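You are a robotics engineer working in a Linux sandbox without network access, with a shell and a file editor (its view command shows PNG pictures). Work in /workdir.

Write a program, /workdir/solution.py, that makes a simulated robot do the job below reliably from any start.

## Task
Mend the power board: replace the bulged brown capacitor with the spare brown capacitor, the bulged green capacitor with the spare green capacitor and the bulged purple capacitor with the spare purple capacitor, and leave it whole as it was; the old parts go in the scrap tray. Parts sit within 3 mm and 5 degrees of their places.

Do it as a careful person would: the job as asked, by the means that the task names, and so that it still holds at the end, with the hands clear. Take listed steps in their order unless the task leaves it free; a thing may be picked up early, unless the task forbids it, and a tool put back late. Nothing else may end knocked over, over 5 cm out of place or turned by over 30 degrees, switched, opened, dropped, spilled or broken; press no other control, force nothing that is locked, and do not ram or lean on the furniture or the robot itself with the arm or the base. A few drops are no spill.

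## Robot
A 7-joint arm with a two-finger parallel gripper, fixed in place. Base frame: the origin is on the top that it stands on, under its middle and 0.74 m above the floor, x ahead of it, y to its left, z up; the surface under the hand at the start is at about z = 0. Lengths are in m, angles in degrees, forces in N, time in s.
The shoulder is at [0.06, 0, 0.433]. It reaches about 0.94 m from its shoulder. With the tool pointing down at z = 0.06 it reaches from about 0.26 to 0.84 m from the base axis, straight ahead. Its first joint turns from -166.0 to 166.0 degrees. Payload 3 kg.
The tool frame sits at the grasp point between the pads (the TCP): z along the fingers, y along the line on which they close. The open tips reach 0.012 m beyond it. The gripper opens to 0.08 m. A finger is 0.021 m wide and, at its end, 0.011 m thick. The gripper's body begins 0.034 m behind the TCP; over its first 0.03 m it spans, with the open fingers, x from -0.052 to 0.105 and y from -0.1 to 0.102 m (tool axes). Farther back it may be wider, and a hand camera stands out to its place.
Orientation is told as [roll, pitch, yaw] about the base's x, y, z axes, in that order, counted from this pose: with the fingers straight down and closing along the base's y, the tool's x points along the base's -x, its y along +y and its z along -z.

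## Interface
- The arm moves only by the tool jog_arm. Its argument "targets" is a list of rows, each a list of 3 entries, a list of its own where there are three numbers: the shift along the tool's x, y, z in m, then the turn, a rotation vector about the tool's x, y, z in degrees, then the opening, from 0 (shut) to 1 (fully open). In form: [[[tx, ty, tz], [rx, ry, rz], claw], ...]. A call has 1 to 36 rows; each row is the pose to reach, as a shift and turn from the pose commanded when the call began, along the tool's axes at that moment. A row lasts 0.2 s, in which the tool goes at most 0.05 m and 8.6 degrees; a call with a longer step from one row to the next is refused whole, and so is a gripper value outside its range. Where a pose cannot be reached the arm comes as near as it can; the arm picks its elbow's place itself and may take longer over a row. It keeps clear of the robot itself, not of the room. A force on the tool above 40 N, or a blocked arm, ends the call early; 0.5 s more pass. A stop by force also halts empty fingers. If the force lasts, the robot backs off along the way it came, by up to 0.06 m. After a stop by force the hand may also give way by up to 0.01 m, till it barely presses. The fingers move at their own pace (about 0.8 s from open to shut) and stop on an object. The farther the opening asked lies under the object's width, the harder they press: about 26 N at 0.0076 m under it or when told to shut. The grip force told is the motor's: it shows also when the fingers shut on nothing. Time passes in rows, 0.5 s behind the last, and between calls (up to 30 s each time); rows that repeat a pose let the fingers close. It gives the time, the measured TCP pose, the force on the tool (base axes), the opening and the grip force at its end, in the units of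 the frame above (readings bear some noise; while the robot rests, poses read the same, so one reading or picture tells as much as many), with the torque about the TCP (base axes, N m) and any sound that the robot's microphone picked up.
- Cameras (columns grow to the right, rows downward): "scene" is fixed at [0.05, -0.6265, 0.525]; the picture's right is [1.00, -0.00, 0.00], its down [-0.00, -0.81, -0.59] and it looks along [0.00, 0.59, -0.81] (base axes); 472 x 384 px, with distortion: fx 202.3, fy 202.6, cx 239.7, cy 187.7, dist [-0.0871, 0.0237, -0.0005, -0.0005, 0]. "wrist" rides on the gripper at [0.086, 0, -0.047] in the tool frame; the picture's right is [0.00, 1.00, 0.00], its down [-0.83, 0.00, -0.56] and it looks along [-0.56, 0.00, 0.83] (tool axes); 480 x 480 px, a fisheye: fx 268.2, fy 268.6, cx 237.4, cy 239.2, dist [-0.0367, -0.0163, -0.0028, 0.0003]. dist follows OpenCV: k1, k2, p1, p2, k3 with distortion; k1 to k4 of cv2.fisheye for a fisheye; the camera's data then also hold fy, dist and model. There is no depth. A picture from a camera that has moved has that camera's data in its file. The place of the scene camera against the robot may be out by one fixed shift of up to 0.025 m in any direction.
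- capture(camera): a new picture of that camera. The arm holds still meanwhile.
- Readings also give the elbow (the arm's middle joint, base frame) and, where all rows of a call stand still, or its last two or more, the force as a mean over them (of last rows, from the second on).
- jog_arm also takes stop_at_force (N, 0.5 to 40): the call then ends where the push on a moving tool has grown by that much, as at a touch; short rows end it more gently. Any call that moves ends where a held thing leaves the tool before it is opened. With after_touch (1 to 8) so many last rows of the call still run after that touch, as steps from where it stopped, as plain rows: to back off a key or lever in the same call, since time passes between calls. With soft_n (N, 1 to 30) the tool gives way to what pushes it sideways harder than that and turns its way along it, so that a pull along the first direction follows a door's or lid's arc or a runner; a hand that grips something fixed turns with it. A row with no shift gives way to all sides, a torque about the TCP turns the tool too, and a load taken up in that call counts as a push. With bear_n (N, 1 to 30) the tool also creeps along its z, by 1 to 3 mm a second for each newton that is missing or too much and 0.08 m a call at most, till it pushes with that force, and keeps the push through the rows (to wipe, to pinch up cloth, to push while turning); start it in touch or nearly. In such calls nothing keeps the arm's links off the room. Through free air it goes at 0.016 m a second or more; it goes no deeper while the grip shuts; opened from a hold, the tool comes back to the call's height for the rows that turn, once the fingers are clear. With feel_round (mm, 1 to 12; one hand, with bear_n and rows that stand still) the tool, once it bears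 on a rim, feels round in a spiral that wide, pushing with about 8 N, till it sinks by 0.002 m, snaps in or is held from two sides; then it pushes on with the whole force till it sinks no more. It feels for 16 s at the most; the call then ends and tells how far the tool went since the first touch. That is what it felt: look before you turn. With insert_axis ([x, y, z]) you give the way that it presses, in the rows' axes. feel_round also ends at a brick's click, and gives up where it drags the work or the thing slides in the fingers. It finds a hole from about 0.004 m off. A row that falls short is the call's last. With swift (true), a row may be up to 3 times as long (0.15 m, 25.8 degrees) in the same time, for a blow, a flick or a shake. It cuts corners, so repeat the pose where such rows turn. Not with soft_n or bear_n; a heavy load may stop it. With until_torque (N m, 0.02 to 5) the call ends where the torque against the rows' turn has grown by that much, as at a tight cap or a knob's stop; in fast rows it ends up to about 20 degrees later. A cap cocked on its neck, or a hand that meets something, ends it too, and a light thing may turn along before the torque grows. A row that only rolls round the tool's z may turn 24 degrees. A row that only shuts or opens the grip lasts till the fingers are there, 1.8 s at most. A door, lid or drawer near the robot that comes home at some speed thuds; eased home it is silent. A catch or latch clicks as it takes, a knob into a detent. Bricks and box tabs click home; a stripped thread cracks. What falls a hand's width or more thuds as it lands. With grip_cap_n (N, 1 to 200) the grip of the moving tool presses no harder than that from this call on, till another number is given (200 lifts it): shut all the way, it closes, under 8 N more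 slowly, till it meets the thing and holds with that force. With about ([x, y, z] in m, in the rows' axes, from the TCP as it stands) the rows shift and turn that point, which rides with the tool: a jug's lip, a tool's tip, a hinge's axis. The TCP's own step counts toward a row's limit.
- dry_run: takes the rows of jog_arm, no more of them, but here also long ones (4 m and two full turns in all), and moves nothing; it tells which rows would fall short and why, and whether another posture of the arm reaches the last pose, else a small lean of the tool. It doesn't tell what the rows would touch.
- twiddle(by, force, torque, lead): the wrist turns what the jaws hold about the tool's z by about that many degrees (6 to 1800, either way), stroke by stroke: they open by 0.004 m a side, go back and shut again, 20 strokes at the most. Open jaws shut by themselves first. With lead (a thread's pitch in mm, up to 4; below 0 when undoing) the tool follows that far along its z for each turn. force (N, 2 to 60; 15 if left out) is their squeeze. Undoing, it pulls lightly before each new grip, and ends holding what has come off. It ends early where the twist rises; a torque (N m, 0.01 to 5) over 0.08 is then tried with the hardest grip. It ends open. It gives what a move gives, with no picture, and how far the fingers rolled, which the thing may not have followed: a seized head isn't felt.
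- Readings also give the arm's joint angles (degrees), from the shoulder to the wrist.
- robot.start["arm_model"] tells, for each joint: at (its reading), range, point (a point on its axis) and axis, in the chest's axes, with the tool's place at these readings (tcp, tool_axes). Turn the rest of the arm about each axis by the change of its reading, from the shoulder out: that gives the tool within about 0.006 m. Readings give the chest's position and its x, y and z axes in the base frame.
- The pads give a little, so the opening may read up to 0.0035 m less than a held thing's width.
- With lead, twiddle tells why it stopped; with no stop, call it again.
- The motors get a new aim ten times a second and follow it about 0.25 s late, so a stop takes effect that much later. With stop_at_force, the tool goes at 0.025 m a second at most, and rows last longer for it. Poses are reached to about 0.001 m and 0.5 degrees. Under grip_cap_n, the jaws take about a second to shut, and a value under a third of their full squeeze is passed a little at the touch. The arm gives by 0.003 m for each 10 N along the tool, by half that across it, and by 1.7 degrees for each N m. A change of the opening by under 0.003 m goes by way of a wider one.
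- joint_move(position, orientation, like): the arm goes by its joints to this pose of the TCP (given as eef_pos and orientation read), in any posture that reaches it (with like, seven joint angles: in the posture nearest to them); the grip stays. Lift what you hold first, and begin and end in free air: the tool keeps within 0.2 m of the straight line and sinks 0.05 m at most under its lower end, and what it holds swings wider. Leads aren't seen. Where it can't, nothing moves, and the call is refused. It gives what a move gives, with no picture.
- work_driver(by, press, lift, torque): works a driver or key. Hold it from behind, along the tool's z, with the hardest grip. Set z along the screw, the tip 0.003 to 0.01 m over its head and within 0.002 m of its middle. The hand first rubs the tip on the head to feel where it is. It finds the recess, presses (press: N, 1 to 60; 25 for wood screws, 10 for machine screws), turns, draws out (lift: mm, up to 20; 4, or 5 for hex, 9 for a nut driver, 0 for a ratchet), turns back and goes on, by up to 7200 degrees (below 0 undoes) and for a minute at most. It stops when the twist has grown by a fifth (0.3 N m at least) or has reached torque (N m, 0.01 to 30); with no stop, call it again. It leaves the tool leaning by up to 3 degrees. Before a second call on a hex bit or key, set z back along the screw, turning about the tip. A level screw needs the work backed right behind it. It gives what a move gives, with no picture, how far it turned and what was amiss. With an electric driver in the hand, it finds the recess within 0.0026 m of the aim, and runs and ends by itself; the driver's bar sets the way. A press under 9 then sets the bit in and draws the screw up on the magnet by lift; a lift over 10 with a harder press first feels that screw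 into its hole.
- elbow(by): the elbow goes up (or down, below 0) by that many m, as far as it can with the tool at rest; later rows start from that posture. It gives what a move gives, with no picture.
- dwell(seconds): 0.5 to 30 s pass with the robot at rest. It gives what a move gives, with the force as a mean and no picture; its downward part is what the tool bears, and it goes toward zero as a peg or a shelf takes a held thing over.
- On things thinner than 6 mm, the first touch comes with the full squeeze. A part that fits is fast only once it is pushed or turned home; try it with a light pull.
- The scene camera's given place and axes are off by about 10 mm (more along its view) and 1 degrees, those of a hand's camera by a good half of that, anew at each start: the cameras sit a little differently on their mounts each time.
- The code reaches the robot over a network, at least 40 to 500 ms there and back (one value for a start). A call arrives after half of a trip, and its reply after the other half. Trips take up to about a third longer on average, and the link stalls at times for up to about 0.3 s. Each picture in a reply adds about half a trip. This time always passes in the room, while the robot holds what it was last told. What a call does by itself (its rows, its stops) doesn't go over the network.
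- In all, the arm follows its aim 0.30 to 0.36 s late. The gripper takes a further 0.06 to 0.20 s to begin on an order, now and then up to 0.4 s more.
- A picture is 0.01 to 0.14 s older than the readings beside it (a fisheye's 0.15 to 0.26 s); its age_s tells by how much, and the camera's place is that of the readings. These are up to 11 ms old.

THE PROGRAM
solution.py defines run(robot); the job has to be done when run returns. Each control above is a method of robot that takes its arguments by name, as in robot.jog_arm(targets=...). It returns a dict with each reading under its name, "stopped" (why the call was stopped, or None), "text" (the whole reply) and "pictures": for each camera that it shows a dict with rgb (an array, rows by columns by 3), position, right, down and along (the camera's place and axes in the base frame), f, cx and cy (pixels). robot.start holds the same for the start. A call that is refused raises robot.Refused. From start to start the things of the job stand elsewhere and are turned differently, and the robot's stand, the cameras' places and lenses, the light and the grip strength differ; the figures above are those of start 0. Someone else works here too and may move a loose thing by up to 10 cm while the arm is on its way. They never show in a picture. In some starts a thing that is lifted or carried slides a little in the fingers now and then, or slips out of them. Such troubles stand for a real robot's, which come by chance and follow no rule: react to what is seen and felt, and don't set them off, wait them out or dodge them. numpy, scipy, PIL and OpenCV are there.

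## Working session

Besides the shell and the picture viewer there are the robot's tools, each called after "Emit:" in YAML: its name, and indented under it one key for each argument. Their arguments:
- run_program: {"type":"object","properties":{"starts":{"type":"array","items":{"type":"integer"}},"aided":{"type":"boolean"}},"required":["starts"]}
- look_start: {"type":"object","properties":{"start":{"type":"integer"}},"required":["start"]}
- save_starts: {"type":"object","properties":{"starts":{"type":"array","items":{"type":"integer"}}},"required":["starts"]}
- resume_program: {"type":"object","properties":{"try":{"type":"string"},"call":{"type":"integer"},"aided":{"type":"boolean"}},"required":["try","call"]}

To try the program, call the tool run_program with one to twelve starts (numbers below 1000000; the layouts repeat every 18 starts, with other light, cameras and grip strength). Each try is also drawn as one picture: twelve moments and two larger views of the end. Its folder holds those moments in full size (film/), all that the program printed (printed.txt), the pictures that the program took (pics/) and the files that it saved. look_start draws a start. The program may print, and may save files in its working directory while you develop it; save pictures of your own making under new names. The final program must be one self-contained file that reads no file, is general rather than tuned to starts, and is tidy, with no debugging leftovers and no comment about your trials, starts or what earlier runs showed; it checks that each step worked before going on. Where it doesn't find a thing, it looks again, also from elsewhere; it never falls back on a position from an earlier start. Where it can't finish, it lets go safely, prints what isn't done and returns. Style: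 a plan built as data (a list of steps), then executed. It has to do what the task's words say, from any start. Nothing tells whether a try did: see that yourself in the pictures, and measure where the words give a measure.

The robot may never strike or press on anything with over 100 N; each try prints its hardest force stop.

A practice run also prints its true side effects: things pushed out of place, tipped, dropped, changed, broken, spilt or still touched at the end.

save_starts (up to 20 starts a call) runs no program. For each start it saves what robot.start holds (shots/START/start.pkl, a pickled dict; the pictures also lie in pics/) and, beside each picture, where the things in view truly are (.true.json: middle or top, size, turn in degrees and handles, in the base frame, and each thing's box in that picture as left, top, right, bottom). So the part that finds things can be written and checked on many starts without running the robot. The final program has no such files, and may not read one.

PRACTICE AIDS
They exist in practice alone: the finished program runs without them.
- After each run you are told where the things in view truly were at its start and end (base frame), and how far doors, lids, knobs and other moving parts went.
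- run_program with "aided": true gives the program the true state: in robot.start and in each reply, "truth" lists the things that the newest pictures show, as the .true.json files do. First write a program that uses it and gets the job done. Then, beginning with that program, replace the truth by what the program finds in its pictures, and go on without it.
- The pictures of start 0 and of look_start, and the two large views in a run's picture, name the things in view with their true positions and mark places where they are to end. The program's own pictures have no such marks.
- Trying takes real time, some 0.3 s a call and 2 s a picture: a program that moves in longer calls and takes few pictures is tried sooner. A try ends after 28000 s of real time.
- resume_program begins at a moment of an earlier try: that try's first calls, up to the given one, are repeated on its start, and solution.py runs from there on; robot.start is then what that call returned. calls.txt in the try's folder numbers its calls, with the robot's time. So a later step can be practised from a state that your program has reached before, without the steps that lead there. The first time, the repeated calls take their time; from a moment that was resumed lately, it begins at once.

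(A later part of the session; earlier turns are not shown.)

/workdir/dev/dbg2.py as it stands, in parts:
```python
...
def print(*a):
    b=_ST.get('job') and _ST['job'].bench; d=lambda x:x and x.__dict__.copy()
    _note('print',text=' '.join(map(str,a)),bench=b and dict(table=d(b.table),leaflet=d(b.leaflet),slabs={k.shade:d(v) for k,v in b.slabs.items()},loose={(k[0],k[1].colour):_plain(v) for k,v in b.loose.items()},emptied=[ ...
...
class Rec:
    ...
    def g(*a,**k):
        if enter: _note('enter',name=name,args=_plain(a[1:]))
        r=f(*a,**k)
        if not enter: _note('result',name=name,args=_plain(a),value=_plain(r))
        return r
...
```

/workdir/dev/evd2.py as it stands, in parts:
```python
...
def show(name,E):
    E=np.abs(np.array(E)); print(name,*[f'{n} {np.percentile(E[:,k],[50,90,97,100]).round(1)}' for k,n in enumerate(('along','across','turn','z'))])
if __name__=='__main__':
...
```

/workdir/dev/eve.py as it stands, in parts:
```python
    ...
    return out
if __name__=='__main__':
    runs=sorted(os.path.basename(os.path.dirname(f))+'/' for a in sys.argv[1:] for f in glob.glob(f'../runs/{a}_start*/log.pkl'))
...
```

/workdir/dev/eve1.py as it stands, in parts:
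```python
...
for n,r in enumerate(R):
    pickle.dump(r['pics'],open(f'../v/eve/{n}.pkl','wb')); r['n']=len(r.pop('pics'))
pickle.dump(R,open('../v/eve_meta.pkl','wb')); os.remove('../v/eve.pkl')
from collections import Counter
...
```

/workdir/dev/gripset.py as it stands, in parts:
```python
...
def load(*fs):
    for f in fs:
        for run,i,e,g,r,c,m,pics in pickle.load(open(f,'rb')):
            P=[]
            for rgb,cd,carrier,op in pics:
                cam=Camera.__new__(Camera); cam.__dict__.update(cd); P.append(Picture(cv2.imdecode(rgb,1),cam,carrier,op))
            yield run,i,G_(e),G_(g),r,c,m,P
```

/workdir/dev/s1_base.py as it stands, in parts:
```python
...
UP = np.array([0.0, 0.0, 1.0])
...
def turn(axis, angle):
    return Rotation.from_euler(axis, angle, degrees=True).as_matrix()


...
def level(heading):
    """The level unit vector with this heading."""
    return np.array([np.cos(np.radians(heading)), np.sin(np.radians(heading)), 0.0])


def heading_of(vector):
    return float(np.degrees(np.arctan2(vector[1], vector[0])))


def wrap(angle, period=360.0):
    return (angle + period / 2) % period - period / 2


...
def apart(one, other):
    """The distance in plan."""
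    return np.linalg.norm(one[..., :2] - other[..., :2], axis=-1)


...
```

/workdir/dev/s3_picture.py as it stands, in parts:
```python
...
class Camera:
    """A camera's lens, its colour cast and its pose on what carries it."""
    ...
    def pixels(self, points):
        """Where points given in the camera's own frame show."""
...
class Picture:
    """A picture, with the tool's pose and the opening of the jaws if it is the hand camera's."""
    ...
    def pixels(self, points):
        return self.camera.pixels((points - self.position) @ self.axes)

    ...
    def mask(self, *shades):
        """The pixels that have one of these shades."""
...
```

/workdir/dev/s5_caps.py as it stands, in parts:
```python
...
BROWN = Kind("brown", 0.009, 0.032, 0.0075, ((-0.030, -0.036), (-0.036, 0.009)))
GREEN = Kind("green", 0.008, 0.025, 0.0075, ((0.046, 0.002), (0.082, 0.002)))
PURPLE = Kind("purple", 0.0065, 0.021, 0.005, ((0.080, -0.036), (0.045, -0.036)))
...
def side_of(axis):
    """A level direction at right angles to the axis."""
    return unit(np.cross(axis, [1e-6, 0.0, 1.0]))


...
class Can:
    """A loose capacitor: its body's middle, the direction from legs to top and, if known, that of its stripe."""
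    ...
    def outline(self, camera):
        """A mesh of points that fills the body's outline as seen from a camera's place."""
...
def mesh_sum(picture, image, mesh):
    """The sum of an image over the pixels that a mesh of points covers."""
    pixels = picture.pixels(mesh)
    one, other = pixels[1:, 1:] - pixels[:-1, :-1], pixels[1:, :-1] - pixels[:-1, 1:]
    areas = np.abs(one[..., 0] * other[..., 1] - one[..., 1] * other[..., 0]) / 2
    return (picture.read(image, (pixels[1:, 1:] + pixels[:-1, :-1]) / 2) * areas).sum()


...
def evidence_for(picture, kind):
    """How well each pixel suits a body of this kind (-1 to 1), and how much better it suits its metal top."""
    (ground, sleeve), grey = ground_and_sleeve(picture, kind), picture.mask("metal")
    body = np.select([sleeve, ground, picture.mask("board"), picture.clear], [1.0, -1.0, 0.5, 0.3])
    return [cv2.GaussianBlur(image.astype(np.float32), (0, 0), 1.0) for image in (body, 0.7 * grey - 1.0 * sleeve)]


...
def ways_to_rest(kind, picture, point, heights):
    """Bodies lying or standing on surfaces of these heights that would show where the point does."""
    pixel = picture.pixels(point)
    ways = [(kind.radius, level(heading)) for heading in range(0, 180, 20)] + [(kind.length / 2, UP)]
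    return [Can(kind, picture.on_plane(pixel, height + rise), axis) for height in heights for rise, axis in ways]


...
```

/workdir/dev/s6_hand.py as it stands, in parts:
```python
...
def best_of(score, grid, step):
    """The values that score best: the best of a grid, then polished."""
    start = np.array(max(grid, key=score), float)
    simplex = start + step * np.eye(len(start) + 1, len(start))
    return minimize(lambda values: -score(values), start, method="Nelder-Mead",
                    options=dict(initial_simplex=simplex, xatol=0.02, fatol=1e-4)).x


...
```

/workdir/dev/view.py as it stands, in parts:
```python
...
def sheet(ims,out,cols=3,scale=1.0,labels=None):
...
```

```bash
cd /workdir/dev && cat > eve2.py <<'EOF'
from data import *
from multiprocessing import Pool
import sys
KK=dict(brown=BROWN,green=GREEN,purple=PURPLE)
R=pickle.load(open('../v/eve_meta.pkl','rb'))
def pics(n):
    out=[]
    for png,k in pickle.load(open(f'../v/eve/{n}.pkl','rb')):
        cam=Camera(R[n]['cam']); cam.offset,cam.axes,cam.gain=k['offset'],k['axes'],k['gain']
        out.append(Picture(cv2.imdecode(np.frombuffer(png,np.uint8),1),cam,k['pose'],k['opening']))
    return out
def err(r,c,a):
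    t=r['truth']; ax=level(t['yaw']+90); d=(c-np.array(t['centre']))*1000
    if r['guess'] is not None: ax=ax*np.sign(ax@r['guess']['axis']); al=d@ax-3
    else: al=abs(d@ax)-3
    return al,d@side_of(ax),wrap(heading_of(a)-heading_of(ax),180) if abs(a[2])<0.5 else 90,d[2]
def guesses(n,P):
    r=R[n]; k=KK[r['kind']]; g=r['guess']
    if g is not None: return [Can(k,g['centre'],g['axis'],g['stripe'])]
    return ways_to_rest(k,P[0],r['first']['centre'],r['heights'])
def show(name,E):
    E=np.abs(np.array(E)); print(f'{name:8}',*[f'{n} {np.percentile(E[:,k],[50,90,97,100]).round(1)}' for k,n in enumerate(('along','across','turn','z'))],'bad',int(((E[:,0]>4)|(E[:,1]>2)|(E[:,2]>8)).sum()))
VAR={}
def one(n):
    P=pics(n); G=guesses(n,P); out=[]
    for f in VAR.values():
        can,q=f(P,G); out.append((*err(R[n],can.centre,can.axis),q))
    return out
def report(groups=None):
    ids=[n for n,r in enumerate(R) if 80<r['truth']['tilt']<100]
    with Pool(2) as p: C=np.array(p.map(one,ids,chunksize=8))
    for title,sel in dict(confirm1=lambda r:r['guess'] is not None and r['n']==1,aside=lambda r:r['guess'] is not None and r['n']>1,inspect=lambda r:r['guess'] is None).items():
        for fl in (0,0.004,0.0298):
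            m=np.array([sel(R[n]) and abs(R[n]['floor']-fl)<1e-3 for n in ids])
            if not m.any(): continue
            print('==',title,fl,m.sum())
            if title!='inspect': show('guess',[err(R[n],R[n]['guess']['centre'],R[n]['guess']['axis']) for n in np.array(ids)[m]])
            for v,name in enumerate(VAR): show(name,C[m,v])
    pickle.dump((ids,C),open('../v/eve_res.pkl','wb'))
EOF
cat > eve3.py <<'EOF'
import eve2
from eve2 import *
def make(mode,val=0.3,prior=0.0):
  def fit(pictures,guesses):
    evidence=[evidence_for(p,guesses[0].kind) for p in pictures]
    ends=[(val-body) if mode=='flat' else np.maximum(val-body,0) if mode=='max' else np.where(body>0,val-1.5*np.maximum(body-0.3,0),val)-body for body,_ in evidence]
    def score(can):
        s=0
        for p,(body,lid),end in zip(pictures,evidence,ends):
            s+=mesh_sum(p,body,can.outline(p.position))
            if can.standing: s+=mesh_sum(p,lid,can.lid())
            elif mode:
                d=(p.position-can.centre)@can.axis
                if abs(d)>can.kind.length/2: s+=mesh_sum(p,end,replace(can,axis=can.axis*np.sign(d)).lid())
        return s
    def polished(can):
        def moved(change):
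            shift = np.append(change[:2], change[3] * (len(pictures) > 1)) / 1000
            return replace(can, centre=can.centre + shift, axis=turn("z", 5 * change[2]) @ can.axis)
        w=prior*(len(guesses)==1)
        result = minimize(lambda change: change[3] ** 2 + w*np.sqrt(1+change[:3]**2).sum() - score(moved(change)), np.zeros(4), method="Nelder-Mead",
                          options=dict(initial_simplex=3 * np.eye(5, 4), xatol=0.1, fatol=0.5))
        return moved(result.x)
    ranked = sorted(guesses, key=score, reverse=True)
    lying, standing = ([can for can in ranked if can.standing == flag] for flag in (False, True))
    can = max(map(polished, lying[:2] + standing[:2]), key=score)
    return can,0
  return fit
if __name__=='__main__':
    VAR.update(base=make(None),flat=make('flat'),mx=make('max'),neg=make('neg'),prior=make(None,prior=8),flatpr=make('flat',prior=8))
    report()
EOF
time python eve3.py
```

```text
== confirm1 0 316
guess    along [ 0.4  1.   1.3 70.8] across [ 0.2  0.6  0.7 25.6] turn [ 0.6  1.6  2.2 36. ] z [0.4 1.1 1.6 4.8] bad 2
base     along [0.7 1.8 2.6 8. ] across [0.3 0.7 1.  9.5] turn [ 0.4  1.3  2.1 79.7] z [0.4 1.1 1.6 4.8] bad 7
flat     along [0.7 1.9 3.1 7.3] across [0.3 0.7 1.  5.8] turn [ 0.5  1.3  1.7 53. ] z [0.4 1.1 1.6 4.8] bad 8
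mx       along [0.5 1.2 1.9 5. ] across [0.3 0.7 1.  1.3] turn [0.5 1.3 1.7 5.6] z [0.4 1.1 1.6 4.8] bad 1
neg      along [0.9 6.9 8.  9.6] across [ 0.3  0.8  1.  10.9] turn [ 0.6  2.7  3.6 79.8] z [0.4 1.1 1.6 4.8] bad 85
prior    along [0.7 1.5 2.  7.6] across [0.3 0.7 1.  1.2] turn [0.4 1.3 1.7 8. ] z [0.4 1.1 1.6 4.8] bad 4
flatpr   along [ 0.6  1.6  2.4 48.2] across [ 0.3  0.7  1.  24.6] turn [ 0.4  1.3  1.7 38.4] z [0.4 1.1 1.6 4.8] bad 6
== confirm1 0.0298 81
guess    along [0.5 1.  2.4 4.9] across [0.3 0.9 1.5 4.6] turn [ 1.6  4.2  6.4 70.5] z [1.  2.1 2.6 3.6] bad 3
base     along [0.9 2.9 7.4 9. ] across [0.4 1.3 2.7 4.7] turn [ 2.5  7.5 20.1 39.5] z [1.  2.1 2.6 3.6] bad 11
flat     along [1.  3.1 4.4 7.9] across [0.4 1.2 1.8 3.8] turn [ 2.2  6.3 16.1 73.7] z [1.  2.1 2.6 3.6] bad 9
mx       along [0.8 1.9 2.7 7.8] across [0.4 1.1 1.4 4.8] turn [ 2.3  6.7 10.1 25.4] z [1.  2.1 2.6 3.6] bad 6
neg      along [1.3 6.2 7.1 8.1] across [0.5 1.4 1.9 3.1] turn [ 2.1 10.4 23.6 82.9] z [1.  2.1 2.6 3.6] bad 24
prior    along [0.8 2.6 3.8 8.4] across [0.4 1.2 3.5 4.3] turn [ 2.2  5.4 18.5 66.8] z [1.  2.1 2.6 3.6] bad 6
flatpr   along [0.9 2.3 3.4 7.8] across [0.3 1.  1.7 3.7] turn [ 1.9  4.9  8.8 69.7] z [1.  2.1 2.6 3.6] bad 6
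== aside 0 166
guess    along [0.8 2.  5.2 7.8] across [0.4 1.6 2.4 5.7] turn [0.2 0.4 0.8 0.9] z [0.  0.5 0.5 0.5] bad 18
base     along [0.5 1.1 1.3 5.5] across [0.2 0.5 0.7 0.9] turn [0.7 1.8 2.2 4.2] z [0.4 0.7 0.9 1.2] bad 1
flat     along [0.4 0.8 0.9 4.7] across [0.2 0.5 0.7 1. ] turn [0.7 1.9 2.6 3. ] z [0.4 0.8 0.9 1.2] bad 1
mx       along [0.3 0.7 0.9 5.4] across [0.2 0.5 0.7 0.9] turn [0.8 1.8 2.4 3.2] z [0.3 0.8 0.9 1.2] bad 1
neg      along [0.5 0.8 1.  4.3] across [0.2 0.5 0.7 0.9] turn [0.7 2.  2.6 4.2] z [0.3 0.8 0.9 1.2] bad 1
prior    along [0.5 1.  1.2 5.6] across [0.2 0.5 0.7 0.9] turn [0.6 1.5 1.9 2.5] z [0.3 0.8 0.9 1.3] bad 1
flatpr   along [0.3 0.7 0.9 4.8] across [0.2 0.5 0.7 0.9] turn [0.6 1.6 2.1 2.5] z [0.3 0.8 0.9 1.2] bad 1
== inspect 0 166
base     along [0.3 0.8 1.  2.5] across [0.3 0.6 0.8 1. ] turn [0.5 1.3 1.8 2.7] z [0.6 1.5 3.2 6.6] bad 0
flat     along [0.4 0.9 1.2 1.4] across [0.2 0.6 0.8 1. ] turn [0.6 1.3 1.8 2.4] z [0.6 1.3 2.  5.6] bad 0
mx       along [0.3 0.8 0.9 1.2] across [0.2 0.6 0.8 1. ] turn [0.6 1.3 1.8 2.6] z [0.6 1.3 2.7 5.6] bad 0
neg      along [0.5 1.2 1.6 2.2] across [0.2 0.6 0.9 1.1] turn [0.6 1.6 2.  2.5] z [0.6 1.4 1.8 5.6] bad 0
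prior    along [0.3 0.8 1.  2.5] across [0.3 0.6 0.8 1. ] turn [0.5 1.3 1.8 2.7] z [0.6 1.5 3.2 6.6] bad 0
flatpr   along [0.4 0.9 1.2 1.4] across [0.2 0.6 0.8 1. ] turn [0.6 1.3 1.8 2.4] z [0.6 1.3 2.  5.6] bad 0
== inspect 0.004 140
base     along [1.2 1.9 2.2 3. ] across [0.4 1.  1.3 2.4] turn [ 0.7  2.1  2.6 11.6] z [0.6 1.7 2.7 3.3] bad 2
flat     along [1.4 2.  2.3 2.6] across [0.3 1.  1.3 2.6] turn [ 0.7  2.1  3.1 12.4] z [0.6 1.7 2.6 3.3] bad 2
mx       along [1.2 1.9 2.2 2.9] across [0.3 1.  1.3 2.4] turn [ 0.7  2.2  2.6 11.5] z [0.6 1.8 2.7 3.1] bad 2
neg      along [1.5 2.1 2.3 2.7] across [0.3 1.  1.3 2.9] turn [ 0.7  2.3  3.6 12.6] z [0.6 1.5 2.7 3.8] bad 2
prior    along [1.2 1.9 2.2 3. ] across [0.4 1.  1.3 2.4] turn [ 0.7  2.1  2.6 11.6] z [0.6 1.7 2.7 3.3] bad 2
flatpr   along [1.4 2.  2.3 2.6] across [0.3 1.  1.3 2.6] turn [ 0.7  2.1  3.1 12.4] z [0.6 1.7 2.6 3.3] bad 2
== inspect 0.0298 88
base     along [0.6 1.2 1.5 3.1] across [0.3 0.9 1.5 4.6] turn [ 1.4  3.9  6.  70.5] z [0.9 2.1 2.6 3.6] bad 2
flat     along [0.6 1.4 1.7 1.9] across [0.3 1.  1.5 4.3] turn [ 1.3  3.4  5.9 76.4] z [0.9 1.9 2.5 5.8] bad 2
mx       along [0.5 1.3 1.6 2.7] across [0.3 0.9 1.5 4.6] turn [ 1.3  3.8  6.1 70.1] z [1.  2.1 2.5 3.6] bad 2
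neg      along [0.7 1.4 1.7 4.6] across [0.3 1.  1.9 3.5] turn [ 1.4  3.6  9.4 82.1] z [0.8 1.9 2.6 3.9] bad 3
prior    along [0.6 1.2 1.5 3.1] across [0.3 0.9 1.5 4.6] turn [ 1.4  3.9  6.  70.5] z [0.9 2.1 2.6 3.6] bad 2
flatpr   along [0.6 1.4 1.7 1.9] across [0.3 1.  1.5 4.3] turn [ 1.3  3.4  5.9 76.4] z [0.9 1.9 2.5 5.8] bad 2
real	4m53.695s
user	9m38.452s
sys	0m1.490s
```

```bash
cd /workdir/dev && cat > eve4.py <<'EOF'
from eve2 import *
ims=[]
for n,r in enumerate(R):
    if r['truth']['tilt']>120:
        P=pics(n); k=KK[r['kind']]; t=r['truth']; c=np.array(t['centre'])-[0,0,0.003]; can=Can(k,c,UP); v=r['value'][0]; fit=Can(k,v['centre'],v['axis'])
        print(n,r['run'],r['i'],t,r['value'])
        for p in P:
            body,lid=evidence_for(p,k); print('  true',mesh_sum(p,body,can.outline(p.position)),mesh_sum(p,lid,can.lid()),mesh_sum(p,np.maximum(0.3-body,0),can.lid()),'area',mesh_sum(p,body*0+1,can.outline(p.position)),'fit',mesh_sum(p,body,fit.outline(p.position)))
            x,y=p.pixels(c).astype(int)
            for im in (u8(p.rgb*1.3),np.dstack([u8((body+1)*127)]*3)):
                im=cv2.resize(np.pad(im,((60,60),(60,60),(0,0)))[y:y+120,x:x+120],None,fx=2,fy=2,interpolation=cv2.INTER_CUBIC)
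                for cc,col in ((can,(0,255,0)),(fit,(255,0,0))):
                    h=cv2.convexHull(((p.pixels(cc.outline(p.position)).reshape(-1,2)-[x,y]+60.5)*2).astype(np.int32)); cv2.polylines(im,[h],True,col,1)
                ims.append(im)
sheet(ims,'../v/a.png',cols=4)
EOF
python eve4.py
```

```text
964 054_start3020/ 1224 {'name': 'spare green capacitor', 'centre': [0.307, -0.124, 0.016], 'size': [0.016, 0.016, 0.031], 'yaw': -170.0, 'tilt': 180, 'foot_top_z': [0.0, 0.031]} [{'kind': 'green', 'centre': array([ 0.307, -0.119,  0.005]), 'axis': array([0.052, 0.999, 0.   ]), 'stripe': None}, np.float64(0.6170657054711847)]
  true 634.9102186607686 -307.501662355006 0.0 area 736.5376602369081 fit 404.6953406204068
  true 1136.0122784155649 -426.7996277032719 0.0 area 1282.3656718316206 fit 995.0839478825567
965 054_start3020/ 1232 {'name': 'spare green capacitor', 'centre': [0.307, -0.124, 0.016], 'size': [0.016, 0.016, 0.031], 'yaw': -170.0, 'tilt': 180, 'foot_top_z': [0.0, 0.031]} [{'kind': 'green', 'centre': array([ 0.306, -0.116,  0.005]), 'axis': array([-0.019, -1.   ,  0.   ]), 'stripe': None}, np.float64(0.9429313728375093)]
  true 1546.864786735912 -400.6976565657415 0.09788539645861678 area 1794.777880938962 fit 1472.885097537963
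966 054_start3020/ 1263 {'name': 'spare green capacitor', 'centre': [0.289, -0.189, 0.016], 'size': [0.016, 0.016, 0.031], 'yaw': -169.0, 'tilt': 180, 'foot_top_z': [0.0, 0.031]} [{'kind': 'green', 'centre': array([ 0.289, -0.189,  0.014]), 'axis': array([ 0.975, -0.221,  0.   ]), 'stripe': None}, np.float64(0.5005341504133585)]
  true 1271.018710024497 -221.82128037905045 0.348488621962396 area 1527.2022639411693 fit 562.4373150120998
  true 1006.2432885101725 -202.42391529148256 0.062298330604563676 area 1496.466305964604 fit 858.7694434973873
967 054_start3020/ 1281 {'name': 'spare green capacitor', 'centre': [0.289, -0.189, 0.016], 'size': [0.016, 0.016, 0.031], 'yaw': -169.0, 'tilt': 180, 'foot_top_z': [0.0, 0.031]} [{'kind': 'green', 'centre': array([ 0.293, -0.189,  0.006]), 'axis': array([0.998, 0.061, 0.   ]), 'stripe': None}, np.float64(0.48543997569666214)]
  true 521.1606763876005 -375.22402290371275 0.0 area 562.2822655954309 fit 203.58039396386945
  true 1083.121375534893 -414.7333614606636 0.0 area 1278.4059492369347 fit 924.0817992236454
968 054_start3020/ 1290 {'name': 'spare green capacitor', 'centre': [0.289, -0.189, 0.016], 'size': [0.016, 0.016, 0.031], 'yaw': -169.0, 'tilt': 180, 'foot_top_z': [0.0, 0.031]} [{'kind': 'green', 'centre': array([ 0.281, -0.189,  0.006]), 'axis': array([-0.999, -0.046,  0.   ]), 'stripe': None}, np.float64(0.7388457545138336)]
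  true 1094.799877567955 -361.54232362390394 0.0 area 1657.6904184157288 fit 1061.5878098756339
```

View /workdir/v/a.png

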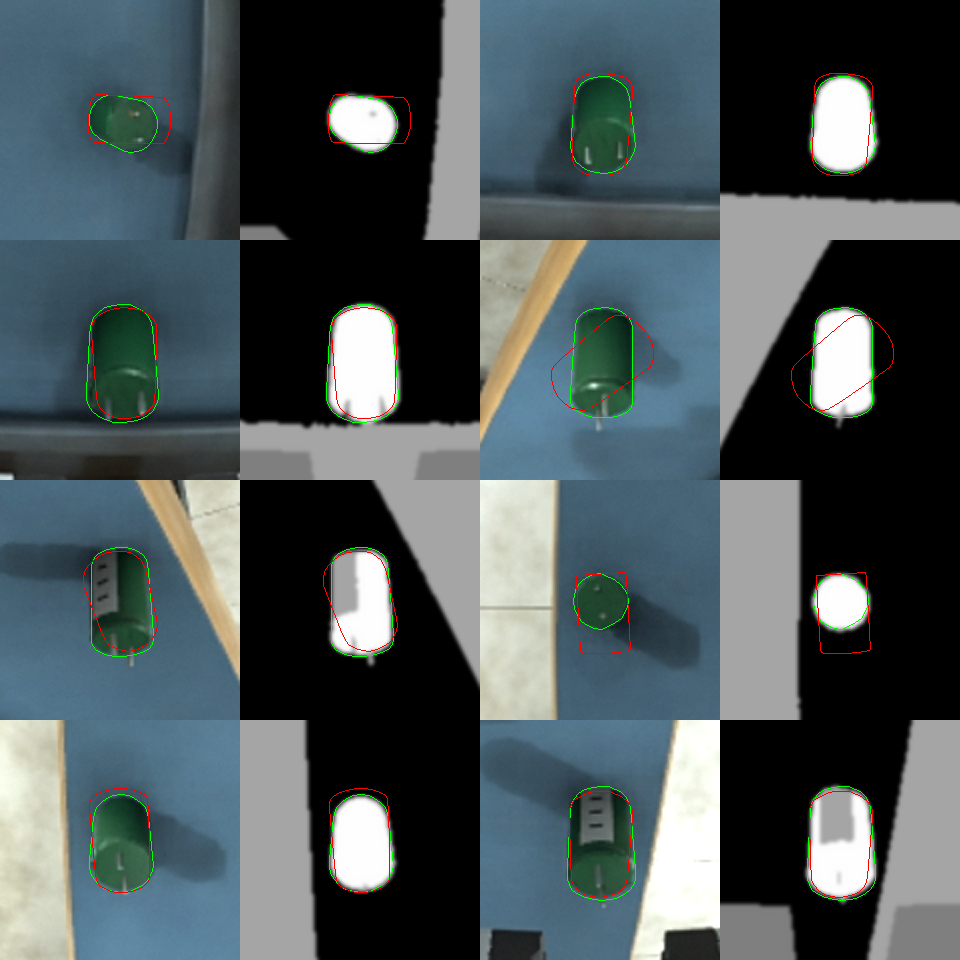

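```bash
cd /workdir/dev && cat > eve3.py <<'EOF'
import eve2
from eve2 import *
def make(mode,grey=0.7,prior=0.0):
  def fit(pictures,guesses):
    k=guesses[0].kind; evidence=[evidence_for(p,k) for p in pictures]
    blur=lambda x:cv2.GaussianBlur(x.astype(np.float32),(0,0),1.0)
    if mode=='uni': ends=[lid+np.maximum(0.3-body,0)+(grey-0.7)*blur(p.mask('metal')) for p,(body,lid) in zip(pictures,evidence)]
    else: ends=[np.maximum(0.3-body,0) for body,_ in evidence]
    def score(can):
        s=0
        for p,(body,lid),end in zip(pictures,evidence,ends):
            s+=mesh_sum(p,body,can.outline(p.position))
            d=(p.position-can.centre)@can.axis
            if mode=='base':
                if can.standing: s+=mesh_sum(p,lid,can.lid())
            elif mode=='uni':
                if abs(d)>k.length/2: s+=max(mesh_sum(p,end,replace(can,axis=can.axis*np.sign(d)).lid()),0)
            elif can.standing: s+=max(mesh_sum(p,lid,can.lid()),0)
            elif mode=='top' and len(guesses)==1:
                if d>k.length/2: s+=mesh_sum(p,end,can.lid())
            elif abs(d)>k.length/2: s+=mesh_sum(p,end,replace(can,axis=can.axis*np.sign(d)).lid())
        return s
    def polished(can):
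        def moved(change):
            shift = np.append(change[:2], change[3] * (len(pictures) > 1)) / 1000
            return replace(can, centre=can.centre + shift, axis=turn("z", 5 * change[2]) @ can.axis)
        w=prior*(len(guesses)==1)
        result = minimize(lambda change: change[3] ** 2 + w*np.sqrt(1+change[:3]**2).sum() - score(moved(change)), np.zeros(4), method="Nelder-Mead",
                          options=dict(initial_simplex=3 * np.eye(5, 4), xatol=0.1, fatol=0.5))
        return moved(result.x)
    ranked = sorted(guesses, key=score, reverse=True)
    lying, standing = ([can for can in ranked if can.standing == flag] for flag in (False, True))
    can = max(map(polished, lying[:2] + standing[:2]), key=score)
    return can,0
  return fit
def st(n):
    P=pics(n); G=guesses(n,P); t=R[n]['truth']; out=[]
    for f in VAR.values():
        can,q=f(P,G); out.append((can.standing,apart(can.centre,np.array(t['centre']))*1000))
    return out
def standing():
    ids=[n for n,r in enumerate(R) if not 60<r['truth']['tilt']<120]
    with Pool(2) as p: C=np.array(p.map(st,ids,chunksize=4))
    for v,name in enumerate(VAR): print('standing',name,int(C[:,v,0].sum()),'of',len(ids),np.percentile(C[C[:,v,0]>0,v,1],[50,90,97,100]).round(1))
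if __name__=='__main__':
    VAR.update(base=make('base'),mx=make('mx'),mxp=make('mx',prior=8),topp=make('top',prior=8),uni=make('uni'),uni0=make('uni',0.0),unip=make('uni',prior=8))
    standing(); report()
EOF
time python eve3.py
```

```text
standing base 155 of 160 [0.6 1.  1.3 1.9]
standing mx 157 of 160 [0.6 1.  1.3 1.9]
standing mxp 157 of 160 [0.6 1.1 1.3 1.9]
standing topp 157 of 160 [0.6 1.1 1.3 1.9]
standing uni 157 of 160 [0.6 1.  1.5 1.9]
standing uni0 157 of 160 [0.5 1.2 1.6 2.6]
standing unip 157 of 160 [0.6 1.  1.4 1.9]
== confirm1 0 316
guess    along [ 0.4  1.   1.3 70.8] across [ 0.2  0.6  0.7 25.6] turn [ 0.6  1.6  2.2 36. ] z [0.4 1.1 1.6 4.8] bad 2
base     along [0.7 1.8 2.6 8. ] across [0.3 0.7 1.  9.5] turn [ 0.4  1.3  2.1 79.7] z [0.4 1.1 1.6 4.8] bad 7
mx       along [0.5 1.2 1.9 5. ] across [0.3 0.7 1.  1.3] turn [0.5 1.3 1.7 5.6] z [0.4 1.1 1.6 4.8] bad 1
mxp      along [ 0.5  1.1  1.8 48.2] across [ 0.3  0.7  1.  24.6] turn [ 0.4  1.3  1.7 38.4] z [0.4 1.1 1.6 4.8] bad 2
topp     along [0.5 1.1 1.8 8.4] across [ 0.3  0.7  1.  10.9] turn [ 0.4  1.3  1.7 85.7] z [0.4 1.1 1.6 4.8] bad 2
uni      along [0.6 1.2 2.  4.3] across [0.3 0.7 1.  1.3] turn [0.5 1.3 1.8 6.2] z [0.4 1.1 1.6 4.8] bad 2
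uni0     along [0.6 1.3 1.9 5.2] across [0.3 0.7 1.  1.3] turn [0.5 1.3 1.7 6.2] z [0.4 1.1 1.6 4.8] bad 1
unip     along [ 0.5  1.1  1.9 48.2] across [ 0.3  0.7  1.  24.6] turn [ 0.5  1.4  1.8 38.4] z [0.4 1.1 1.6 4.8] bad 3
== confirm1 0.0298 81
guess    along [0.5 1.  2.4 4.9] across [0.3 0.9 1.5 4.6] turn [ 1.6  4.2  6.4 70.5] z [1.  2.1 2.6 3.6] bad 3
base     along [0.9 2.9 7.4 9. ] across [0.4 1.3 2.7 4.7] turn [ 2.5  7.5 20.1 39.5] z [1.  2.1 2.6 3.6] bad 11
mx       along [0.8 1.9 2.7 7.8] across [0.4 1.1 1.4 4.8] turn [ 2.3  6.7 10.1 25.4] z [1.  2.1 2.6 3.6] bad 6
mxp      along [0.7 1.7 2.8 7.7] across [0.3 1.  1.7 4.3] turn [ 1.9  4.5  7.5 66.8] z [1.  2.1 2.6 3.6] bad 3
topp     along [0.7 1.8 2.8 7.7] across [0.3 1.  1.7 4.3] turn [ 1.9  4.5  6.9 66.8] z [1.  2.1 2.6 3.6] bad 3
uni      along [0.9 1.8 3.  8. ] across [0.3 1.1 1.8 3.2] turn [ 2.1  6.6  8.4 24.4] z [1.  2.1 2.6 3.6] bad 5
uni0     along [0.8 1.8 2.3 8. ] across [0.3 1.  1.4 2.6] turn [2.1 6.2 7.9 8.7] z [1.  2.1 2.6 3.6] bad 4
unip     along [0.8 1.8 3.4 7.9] across [0.4 1.  2.3 4.3] turn [ 1.8  4.6  7.8 66.8] z [1.  2.1 2.6 3.6] bad 4
== aside 0 166
guess    along [0.8 2.  5.2 7.8] across [0.4 1.6 2.4 5.7] turn [0.2 0.4 0.8 0.9] z [0.  0.5 0.5 0.5] bad 18
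base     along [0.5 1.1 1.3 5.5] across [0.2 0.5 0.7 0.9] turn [0.7 1.8 2.2 4.2] z [0.4 0.7 0.9 1.2] bad 1
mx       along [0.3 0.7 0.9 5.4] across [0.2 0.5 0.7 0.9] turn [0.8 1.8 2.4 3.2] z [0.3 0.8 0.9 1.2] bad 1
mxp      along [0.3 0.7 0.8 5.5] across [0.2 0.5 0.7 1. ] turn [0.6 1.7 2.2 2.5] z [0.3 0.8 0.9 1.2] bad 1
topp     along [0.3 0.7 1.  5.5] across [0.2 0.5 0.7 1. ] turn [0.6 1.7 2.1 2.5] z [0.3 0.8 0.9 1.2] bad 1
uni      along [0.3 0.7 0.8 5.5] across [0.2 0.5 0.7 0.9] turn [1.  2.5 3.2 3.8] z [0.4 0.7 0.9 1.1] bad 1
uni0     along [0.5 0.9 1.1 5.6] across [0.2 0.5 0.7 0.9] turn [0.7 1.9 2.4 2.8] z [0.3 0.8 0.9 1.1] bad 1
unip     along [0.3 0.7 0.8 5.7] across [0.2 0.5 0.7 0.9] turn [0.9 2.3 2.8 3.2] z [0.3 0.7 0.9 1.1] bad 1
== inspect 0 166
base     along [0.3 0.8 1.  2.5] across [0.3 0.6 0.8 1. ] turn [0.5 1.3 1.8 2.7] z [0.6 1.5 3.2 6.6] bad 0
mx       along [0.3 0.8 0.9 1.2] across [0.2 0.6 0.8 1. ] turn [0.6 1.3 1.8 2.6] z [0.6 1.3 2.7 5.6] bad 0
mxp      along [0.3 0.8 0.9 1.2] across [0.2 0.6 0.8 1. ] turn [0.6 1.3 1.8 2.6] z [0.6 1.3 2.7 5.6] bad 0
topp     along [0.3 0.8 0.9 1.2] across [0.2 0.6 0.8 1. ] turn [0.6 1.3 1.8 2.6] z [0.6 1.3 2.7 5.6] bad 0
uni      along [0.4 0.9 1.1 5.8] across [0.2 0.6 0.8 1. ] turn [ 0.5  1.3  1.9 90. ] z [0.6 1.3 1.8 4.8] bad 3
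uni0     along [0.3 0.8 1.1 5.8] across [0.2 0.6 0.8 1. ] turn [ 0.5  1.3  1.9 90. ] z [0.5 1.3 1.8 4.8] bad 3
unip     along [0.4 0.9 1.1 5.8] across [0.2 0.6 0.8 1. ] turn [ 0.5  1.3  1.9 90. ] z [0.6 1.3 1.8 4.8] bad 3
== inspect 0.004 140
base     along [1.2 1.9 2.2 3. ] across [0.4 1.  1.3 2.4] turn [ 0.7  2.1  2.6 11.6] z [0.6 1.7 2.7 3.3] bad 2
mx       along [1.2 1.9 2.2 2.9] across [0.3 1.  1.3 2.4] turn [ 0.7  2.2  2.6 11.5] z [0.6 1.8 2.7 3.1] bad 2
mxp      along [1.2 1.9 2.2 2.9] across [0.3 1.  1.3 2.4] turn [ 0.7  2.2  2.6 11.5] z [0.6 1.8 2.7 3.1] bad 2
topp     along [1.2 1.9 2.2 2.9] across [0.3 1.  1.3 2.4] turn [ 0.7  2.2  2.6 11.5] z [0.6 1.8 2.7 3.1] bad 2
uni      along [1.2 1.9 2.2 2.8] across [0.3 1.  1.3 2.4] turn [ 0.7  2.1  2.8 11.5] z [0.6 1.6 2.5 3.3] bad 2
uni0     along [1.2 1.8 2.1 2.9] across [0.3 1.  1.3 2.4] turn [ 0.7  2.   2.6 11.5] z [0.6 1.7 2.5 3.3] bad 2
unip     along [1.2 1.9 2.2 2.8] across [0.3 1.  1.3 2.4] turn [ 0.7  2.1  2.8 11.5] z [0.6 1.6 2.5 3.3] bad 2
== inspect 0.0298 88
base     along [0.6 1.2 1.5 3.1] across [0.3 0.9 1.5 4.6] turn [ 1.4  3.9  6.  70.5] z [0.9 2.1 2.6 3.6] bad 2
mx       along [0.5 1.3 1.6 2.7] across [0.3 0.9 1.5 4.6] turn [ 1.3  3.8  6.1 70.1] z [1.  2.1 2.5 3.6] bad 2
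mxp      along [0.5 1.3 1.6 2.7] across [0.3 0.9 1.5 4.6] turn [ 1.3  3.8  6.1 70.1] z [1.  2.1 2.5 3.6] bad 2
topp     along [0.5 1.3 1.6 2.7] across [0.3 0.9 1.5 4.6] turn [ 1.3  3.8  6.1 70.1] z [1.  2.1 2.5 3.6] bad 2
uni      along [0.6 1.3 1.7 1.7] across [0.3 1.  1.6 4.6] turn [ 1.3  4.1  7.4 70.9] z [0.9 2.  2.5 3.1] bad 2
uni0     along [0.5 1.3 1.6 2. ] across [0.3 1.  1.6 4.6] turn [ 1.3  4.   7.5 70.9] z [0.9 2.1 2.5 3.1] bad 3
unip     along [0.6 1.3 1.7 1.7] across [0.3 1.  1.6 4.6] turn [ 1.3  4.1  7.4 70.9] z [0.9 2.  2.5 3.1] bad 2
real	6m59.096s
user	13m46.023s
sys	0m1.906s
```

```bash
cd /workdir/dev && cat ed.py; sed -i 's/Pool(8)/Pool(2)/' evins.py; ls -la ../v/insp.pkl; (time python evins.py) 2>&1 | cut -c1-260 | head -30
```

```text
def sub(f,a,b):
    s=open(f).read(); assert s.count(a)==1,(f,s.count(a),a); open(f,'w').write(s.replace(a,b))
def cut(f,a,b,new=''):
    s=open(f).read(); assert s.count(a)==1,(f,s.count(a),a); i=s.index(a); j=s.index(b,i) if b else len(s); open(f,'w').write(s[:i]+new+s[j:])
-rw-r--r-- 1 agent agent 870536377 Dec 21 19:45 ../v/insp.pkl
bulged brown 71 true [0.5  0.52 0.53 0.54 0.55 0.55 0.55 0.56] median 0.85 err 2.3 not first 0 false [0.89 0.89 0.88 0.88 0.88 0.87 0.83 0.82]
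bulged green 56 true [0.   0.12 0.46 0.48 0.5  0.52 0.56 0.57] median 0.755 err 1.7 not first 3 false [0.85 0.84 0.8  0.8  0.79 0.79 0.78 0.75]
bulged purple 59 true [0.59 0.6  0.66 0.67 0.74 0.76 0.76 0.77] median 0.82 err 1.9 not first 0 false [0.86 0.86 0.84 0.84 0.83 0.83 0.83 0.83]
spare brown 92 true [0.54 0.57 0.57 0.58 0.59 0.6  0.6  0.6 ] median 0.81 err 2.7 not first 0 false [0.87 0.87 0.86 0.85 0.84 0.84 0.83 0.82]
spare green 76 true [0.5  0.53 0.55 0.56 0.61 0.62 0.62 0.62] median 0.805 err 2.5 not first 0 false [0.9  0.86 0.81 0.79 0.79 0.78 0.77 0.76]
spare purple 99 true [0.31 0.44 0.55 0.62 0.7  0.74 0.75 0.75] median 0.83 err 2.6 not first 4 false [0.88 0.88 0.88 0.87 0.86 0.82 0.81 0.81]
('032_start4', 127, 'bulged', 'brown', True, [(0.83, 2.2, 2, array([568.,  41.,  12.])), (0.71, 111.8, 2, array([466.,  87.,   8.]))])
('035_start12', 440, 'spare', 'purple', True, [(0.44, 3.6, 2, array([ 450., -310.,    9.])), (0.79, 71.2, 2, array([ 496., -252.,   11.])), (0.0, 51.7, 2, array([ 503., -295.,   16.])), (0.0, 29.9, 2, array([ 468., -283.,   13.]))])
('035_start14', 265, 'bulged', 'green', True, [(0.85, 119.3, 2, array([471., -13.,   7.])), (0.76, 1.2, 2, array([567.,  59.,  13.])), (-0.43, 35.7, 2, array([542.,  84.,   8.])), (0.0, 37.2, 2, array([604.,  57.,  13.]))])
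('040_start13', 154, 'spare', 'purple', True, [(0.86, 2.5, 2, array([458., 368.,   7.])), (0.75, 82.0, 2, array([401., 426.,  10.])), (0.0, 125.2, 2, array([569., 310.,   8.])), (-0.59, 53.3, 2, array([408., 346.,   4.]))])
('040_start16', 155, 'spare', 'purple', True, [(0.55, 152.3, 2, array([546., 177.,  11.])), (0.7, 2.1, 2, array([680., 101.,   7.]))])
('040_start17', 143, 'bulged', 'purple', True, [(0.83, 2.1, 2, array([ 468., -382.,   10.])), (0.49, 8.4, 2, array([ 406., -430.,   17.])), (-0.36, 83.0, 2, array([ 442., -301.,    7.])), (-0.23, 80.2, 2, array([ 386., -361.,    6.]))])
('041_start18', 654, 'bulged', 'purple', True, [(0.83, 1.0, 2, array([ 167., -582.,   11.])), (0.84, 128.2, 2, array([  58., -650.,    8.])), (-0.42, 47.5, 2, array([ 124., -603.,    4.])), (-0.62, 48.9, 2, array([ 209., -605.,    6.]))])
('041_start22', 128, 'bulged', 'brown', True, [(0.79, 2.4, 2, array([570.,  42.,  13.])), (0.71, 113.1, 2, array([466.,  86.,   8.])), (0.0, 212.0, 2, array([ 670., -144.,    9.])), (-0.18, 90.2, 1, array([597., -42.,   9.]))])
('041_start25', 210, 'bulged', 'brown', False, [(0.18, 1000.0, 1, array([863., 175.,  16.])), (0.0, 1000.0, 1, array([811., 228.,  16.])), (0.33, 1000.0, 1, array([711., 211.,   9.]))])
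('041_start25', 218, 'bulged', 'brown', False, [(0.68, 1000.0, 2, array([701., -47.,   9.]))])
('041_start30', 406, 'bulged', 'purple', True, [(0.86, 2.3, 2, array([ 529., -310.,   10.])), (0.83, 109.1, 2, array([ 430., -351.,    7.])), (-0.61, 117.3, 2, array([ 483., -202.,    6.])), (0.0, 57.6, 2, array([ 500., -260.,   14.]))])
('042_start101', 181, 'bulged', 'brown', False, [(0.51, 1000.0, 2, array([697.,  47.,   9.])), (0.0, 1000.0, 2, array([668., -82.,   7.]))])
('042_start18', 286, 'spare', 'green', True, [(0.79, 2.3, 2, array([  32., -476.,    8.])), (0.62, 174.7, 2, array([ 200., -517.,   12.])), (-0.75, 102.6, 2, array([ 134., -475.,    2.])), (0.0, 138.3, 2, array([ 153., -539.,   14.]))])
('042_start202', 125, 'bulged', 'brown', True, [(0.8, 1.7, 2, array([569.,  43.,  13.])), (0.72, 111.0, 2, array([468.,  87.,  10.])), (-0.06, 88.5, 2, array([589., -42.,  17.])), (-0.28, 75.2, 2, array([635.,   7.,  17.]))])
('042_start29', 129, 'bulged', 'brown', True, [(0.86, 3.0, 2, array([612., 156.,  12.])), (-0.42, 106.4, 2, array([509., 121.,   2.])), (0.68, 136.6, 2, array([695.,  45.,  10.])), (-0.62, 89.3, 2, array([542., 210.,  11.]))])
('042_start32', 260, 'bulged', 'green', True, [(0.77, 1.2, 2, array([566.,  60.,  12.])), (0.84, 119.1, 2, array([471., -13.,   7.])), (-0.63, 42.0, 2, array([534.,  87.,  -0.])), (-0.6, 67.0, 2, array([529.,   3.,   4.]))])
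('043_start0', 330, 'bulged', 'green', True, [(0.0, 112.0, 2, array([ 178., -578.,   14.])), (0.0, 125.8, 2, array([ 148., -415.,   11.])), (0.12, 6.0, 2, array([  78., -527.,    5.]))])
('043_start0', 400, 'bulged', 'green', True, [(0.0, 111.5, 2, array([ 178., -577.,   15.])), (0.0, 129.2, 2, array([ 171., -429.,   34.])), (0.0, 24.8, 1, array([  83., -547.,   13.]))])
('043_start1', 302, 'spare', 'brown', False, [(0.8, 1000.0, 2, array([395., 269.,   9.])), (-0.09, 1000.0, 2, array([363., 125.,  35.])), (-0.06, 1000.0, 2, array([329., 111.,  36.])), (0.11, 1000.0, 2, array([318., 147.,  39.]))])
('043_start1', 327, 'spare', 'brown', True, [(0.6, 2.3, 2, array([387., 273.,  10.])), (0.32, 98.4, 2, array([314., 204.,  43.])), (0.0, 60.0, 2, array([351., 222.,  12.]))])
('043_start4', 127, 'bulged', 'brown', True, [(0.84, 2.0, 2, array([572.,  45.,  12.])), (0.69, 114.1, 2, array([467.,  87.,   9.])), (0.0, 112.0, 1, array([642., -42.,   9.]))])
('043_start4', 673, 'spare', 'purple', True, [(0.82, 111.7, 2, array([528.,  26.,  12.])), (0.55, 0.2, 2, array([561., -81.,  24.])), (0.0, 111.8, 2, array([584.,  28.,  12.]))])
('043_start6', 129, 'bulged', 'brown', False, [(0.76, 1000.0, 2, array([277.,  80.,  39.])), (0.11, 1000.0, 2, array([387.,  58.,  36.])), (0.05, 1000.0, 2, array([355.,  72.,  41.])), (0.07, 1000.0, 2, array([369., 106.,  42.]))])
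('043_start6', 165, 'bulged', 'brown', False, [(0.77, 1000.0, 2, array([274.,  78.,  39.])), (0.08, 1000.0, 2, array([354.,  72.,  41.])), (0.11, 1000.0, 2, array([386.,  58.,  38.])), (-0.0, 1000.0, 2, array([239., 113.,  30.]))])
```

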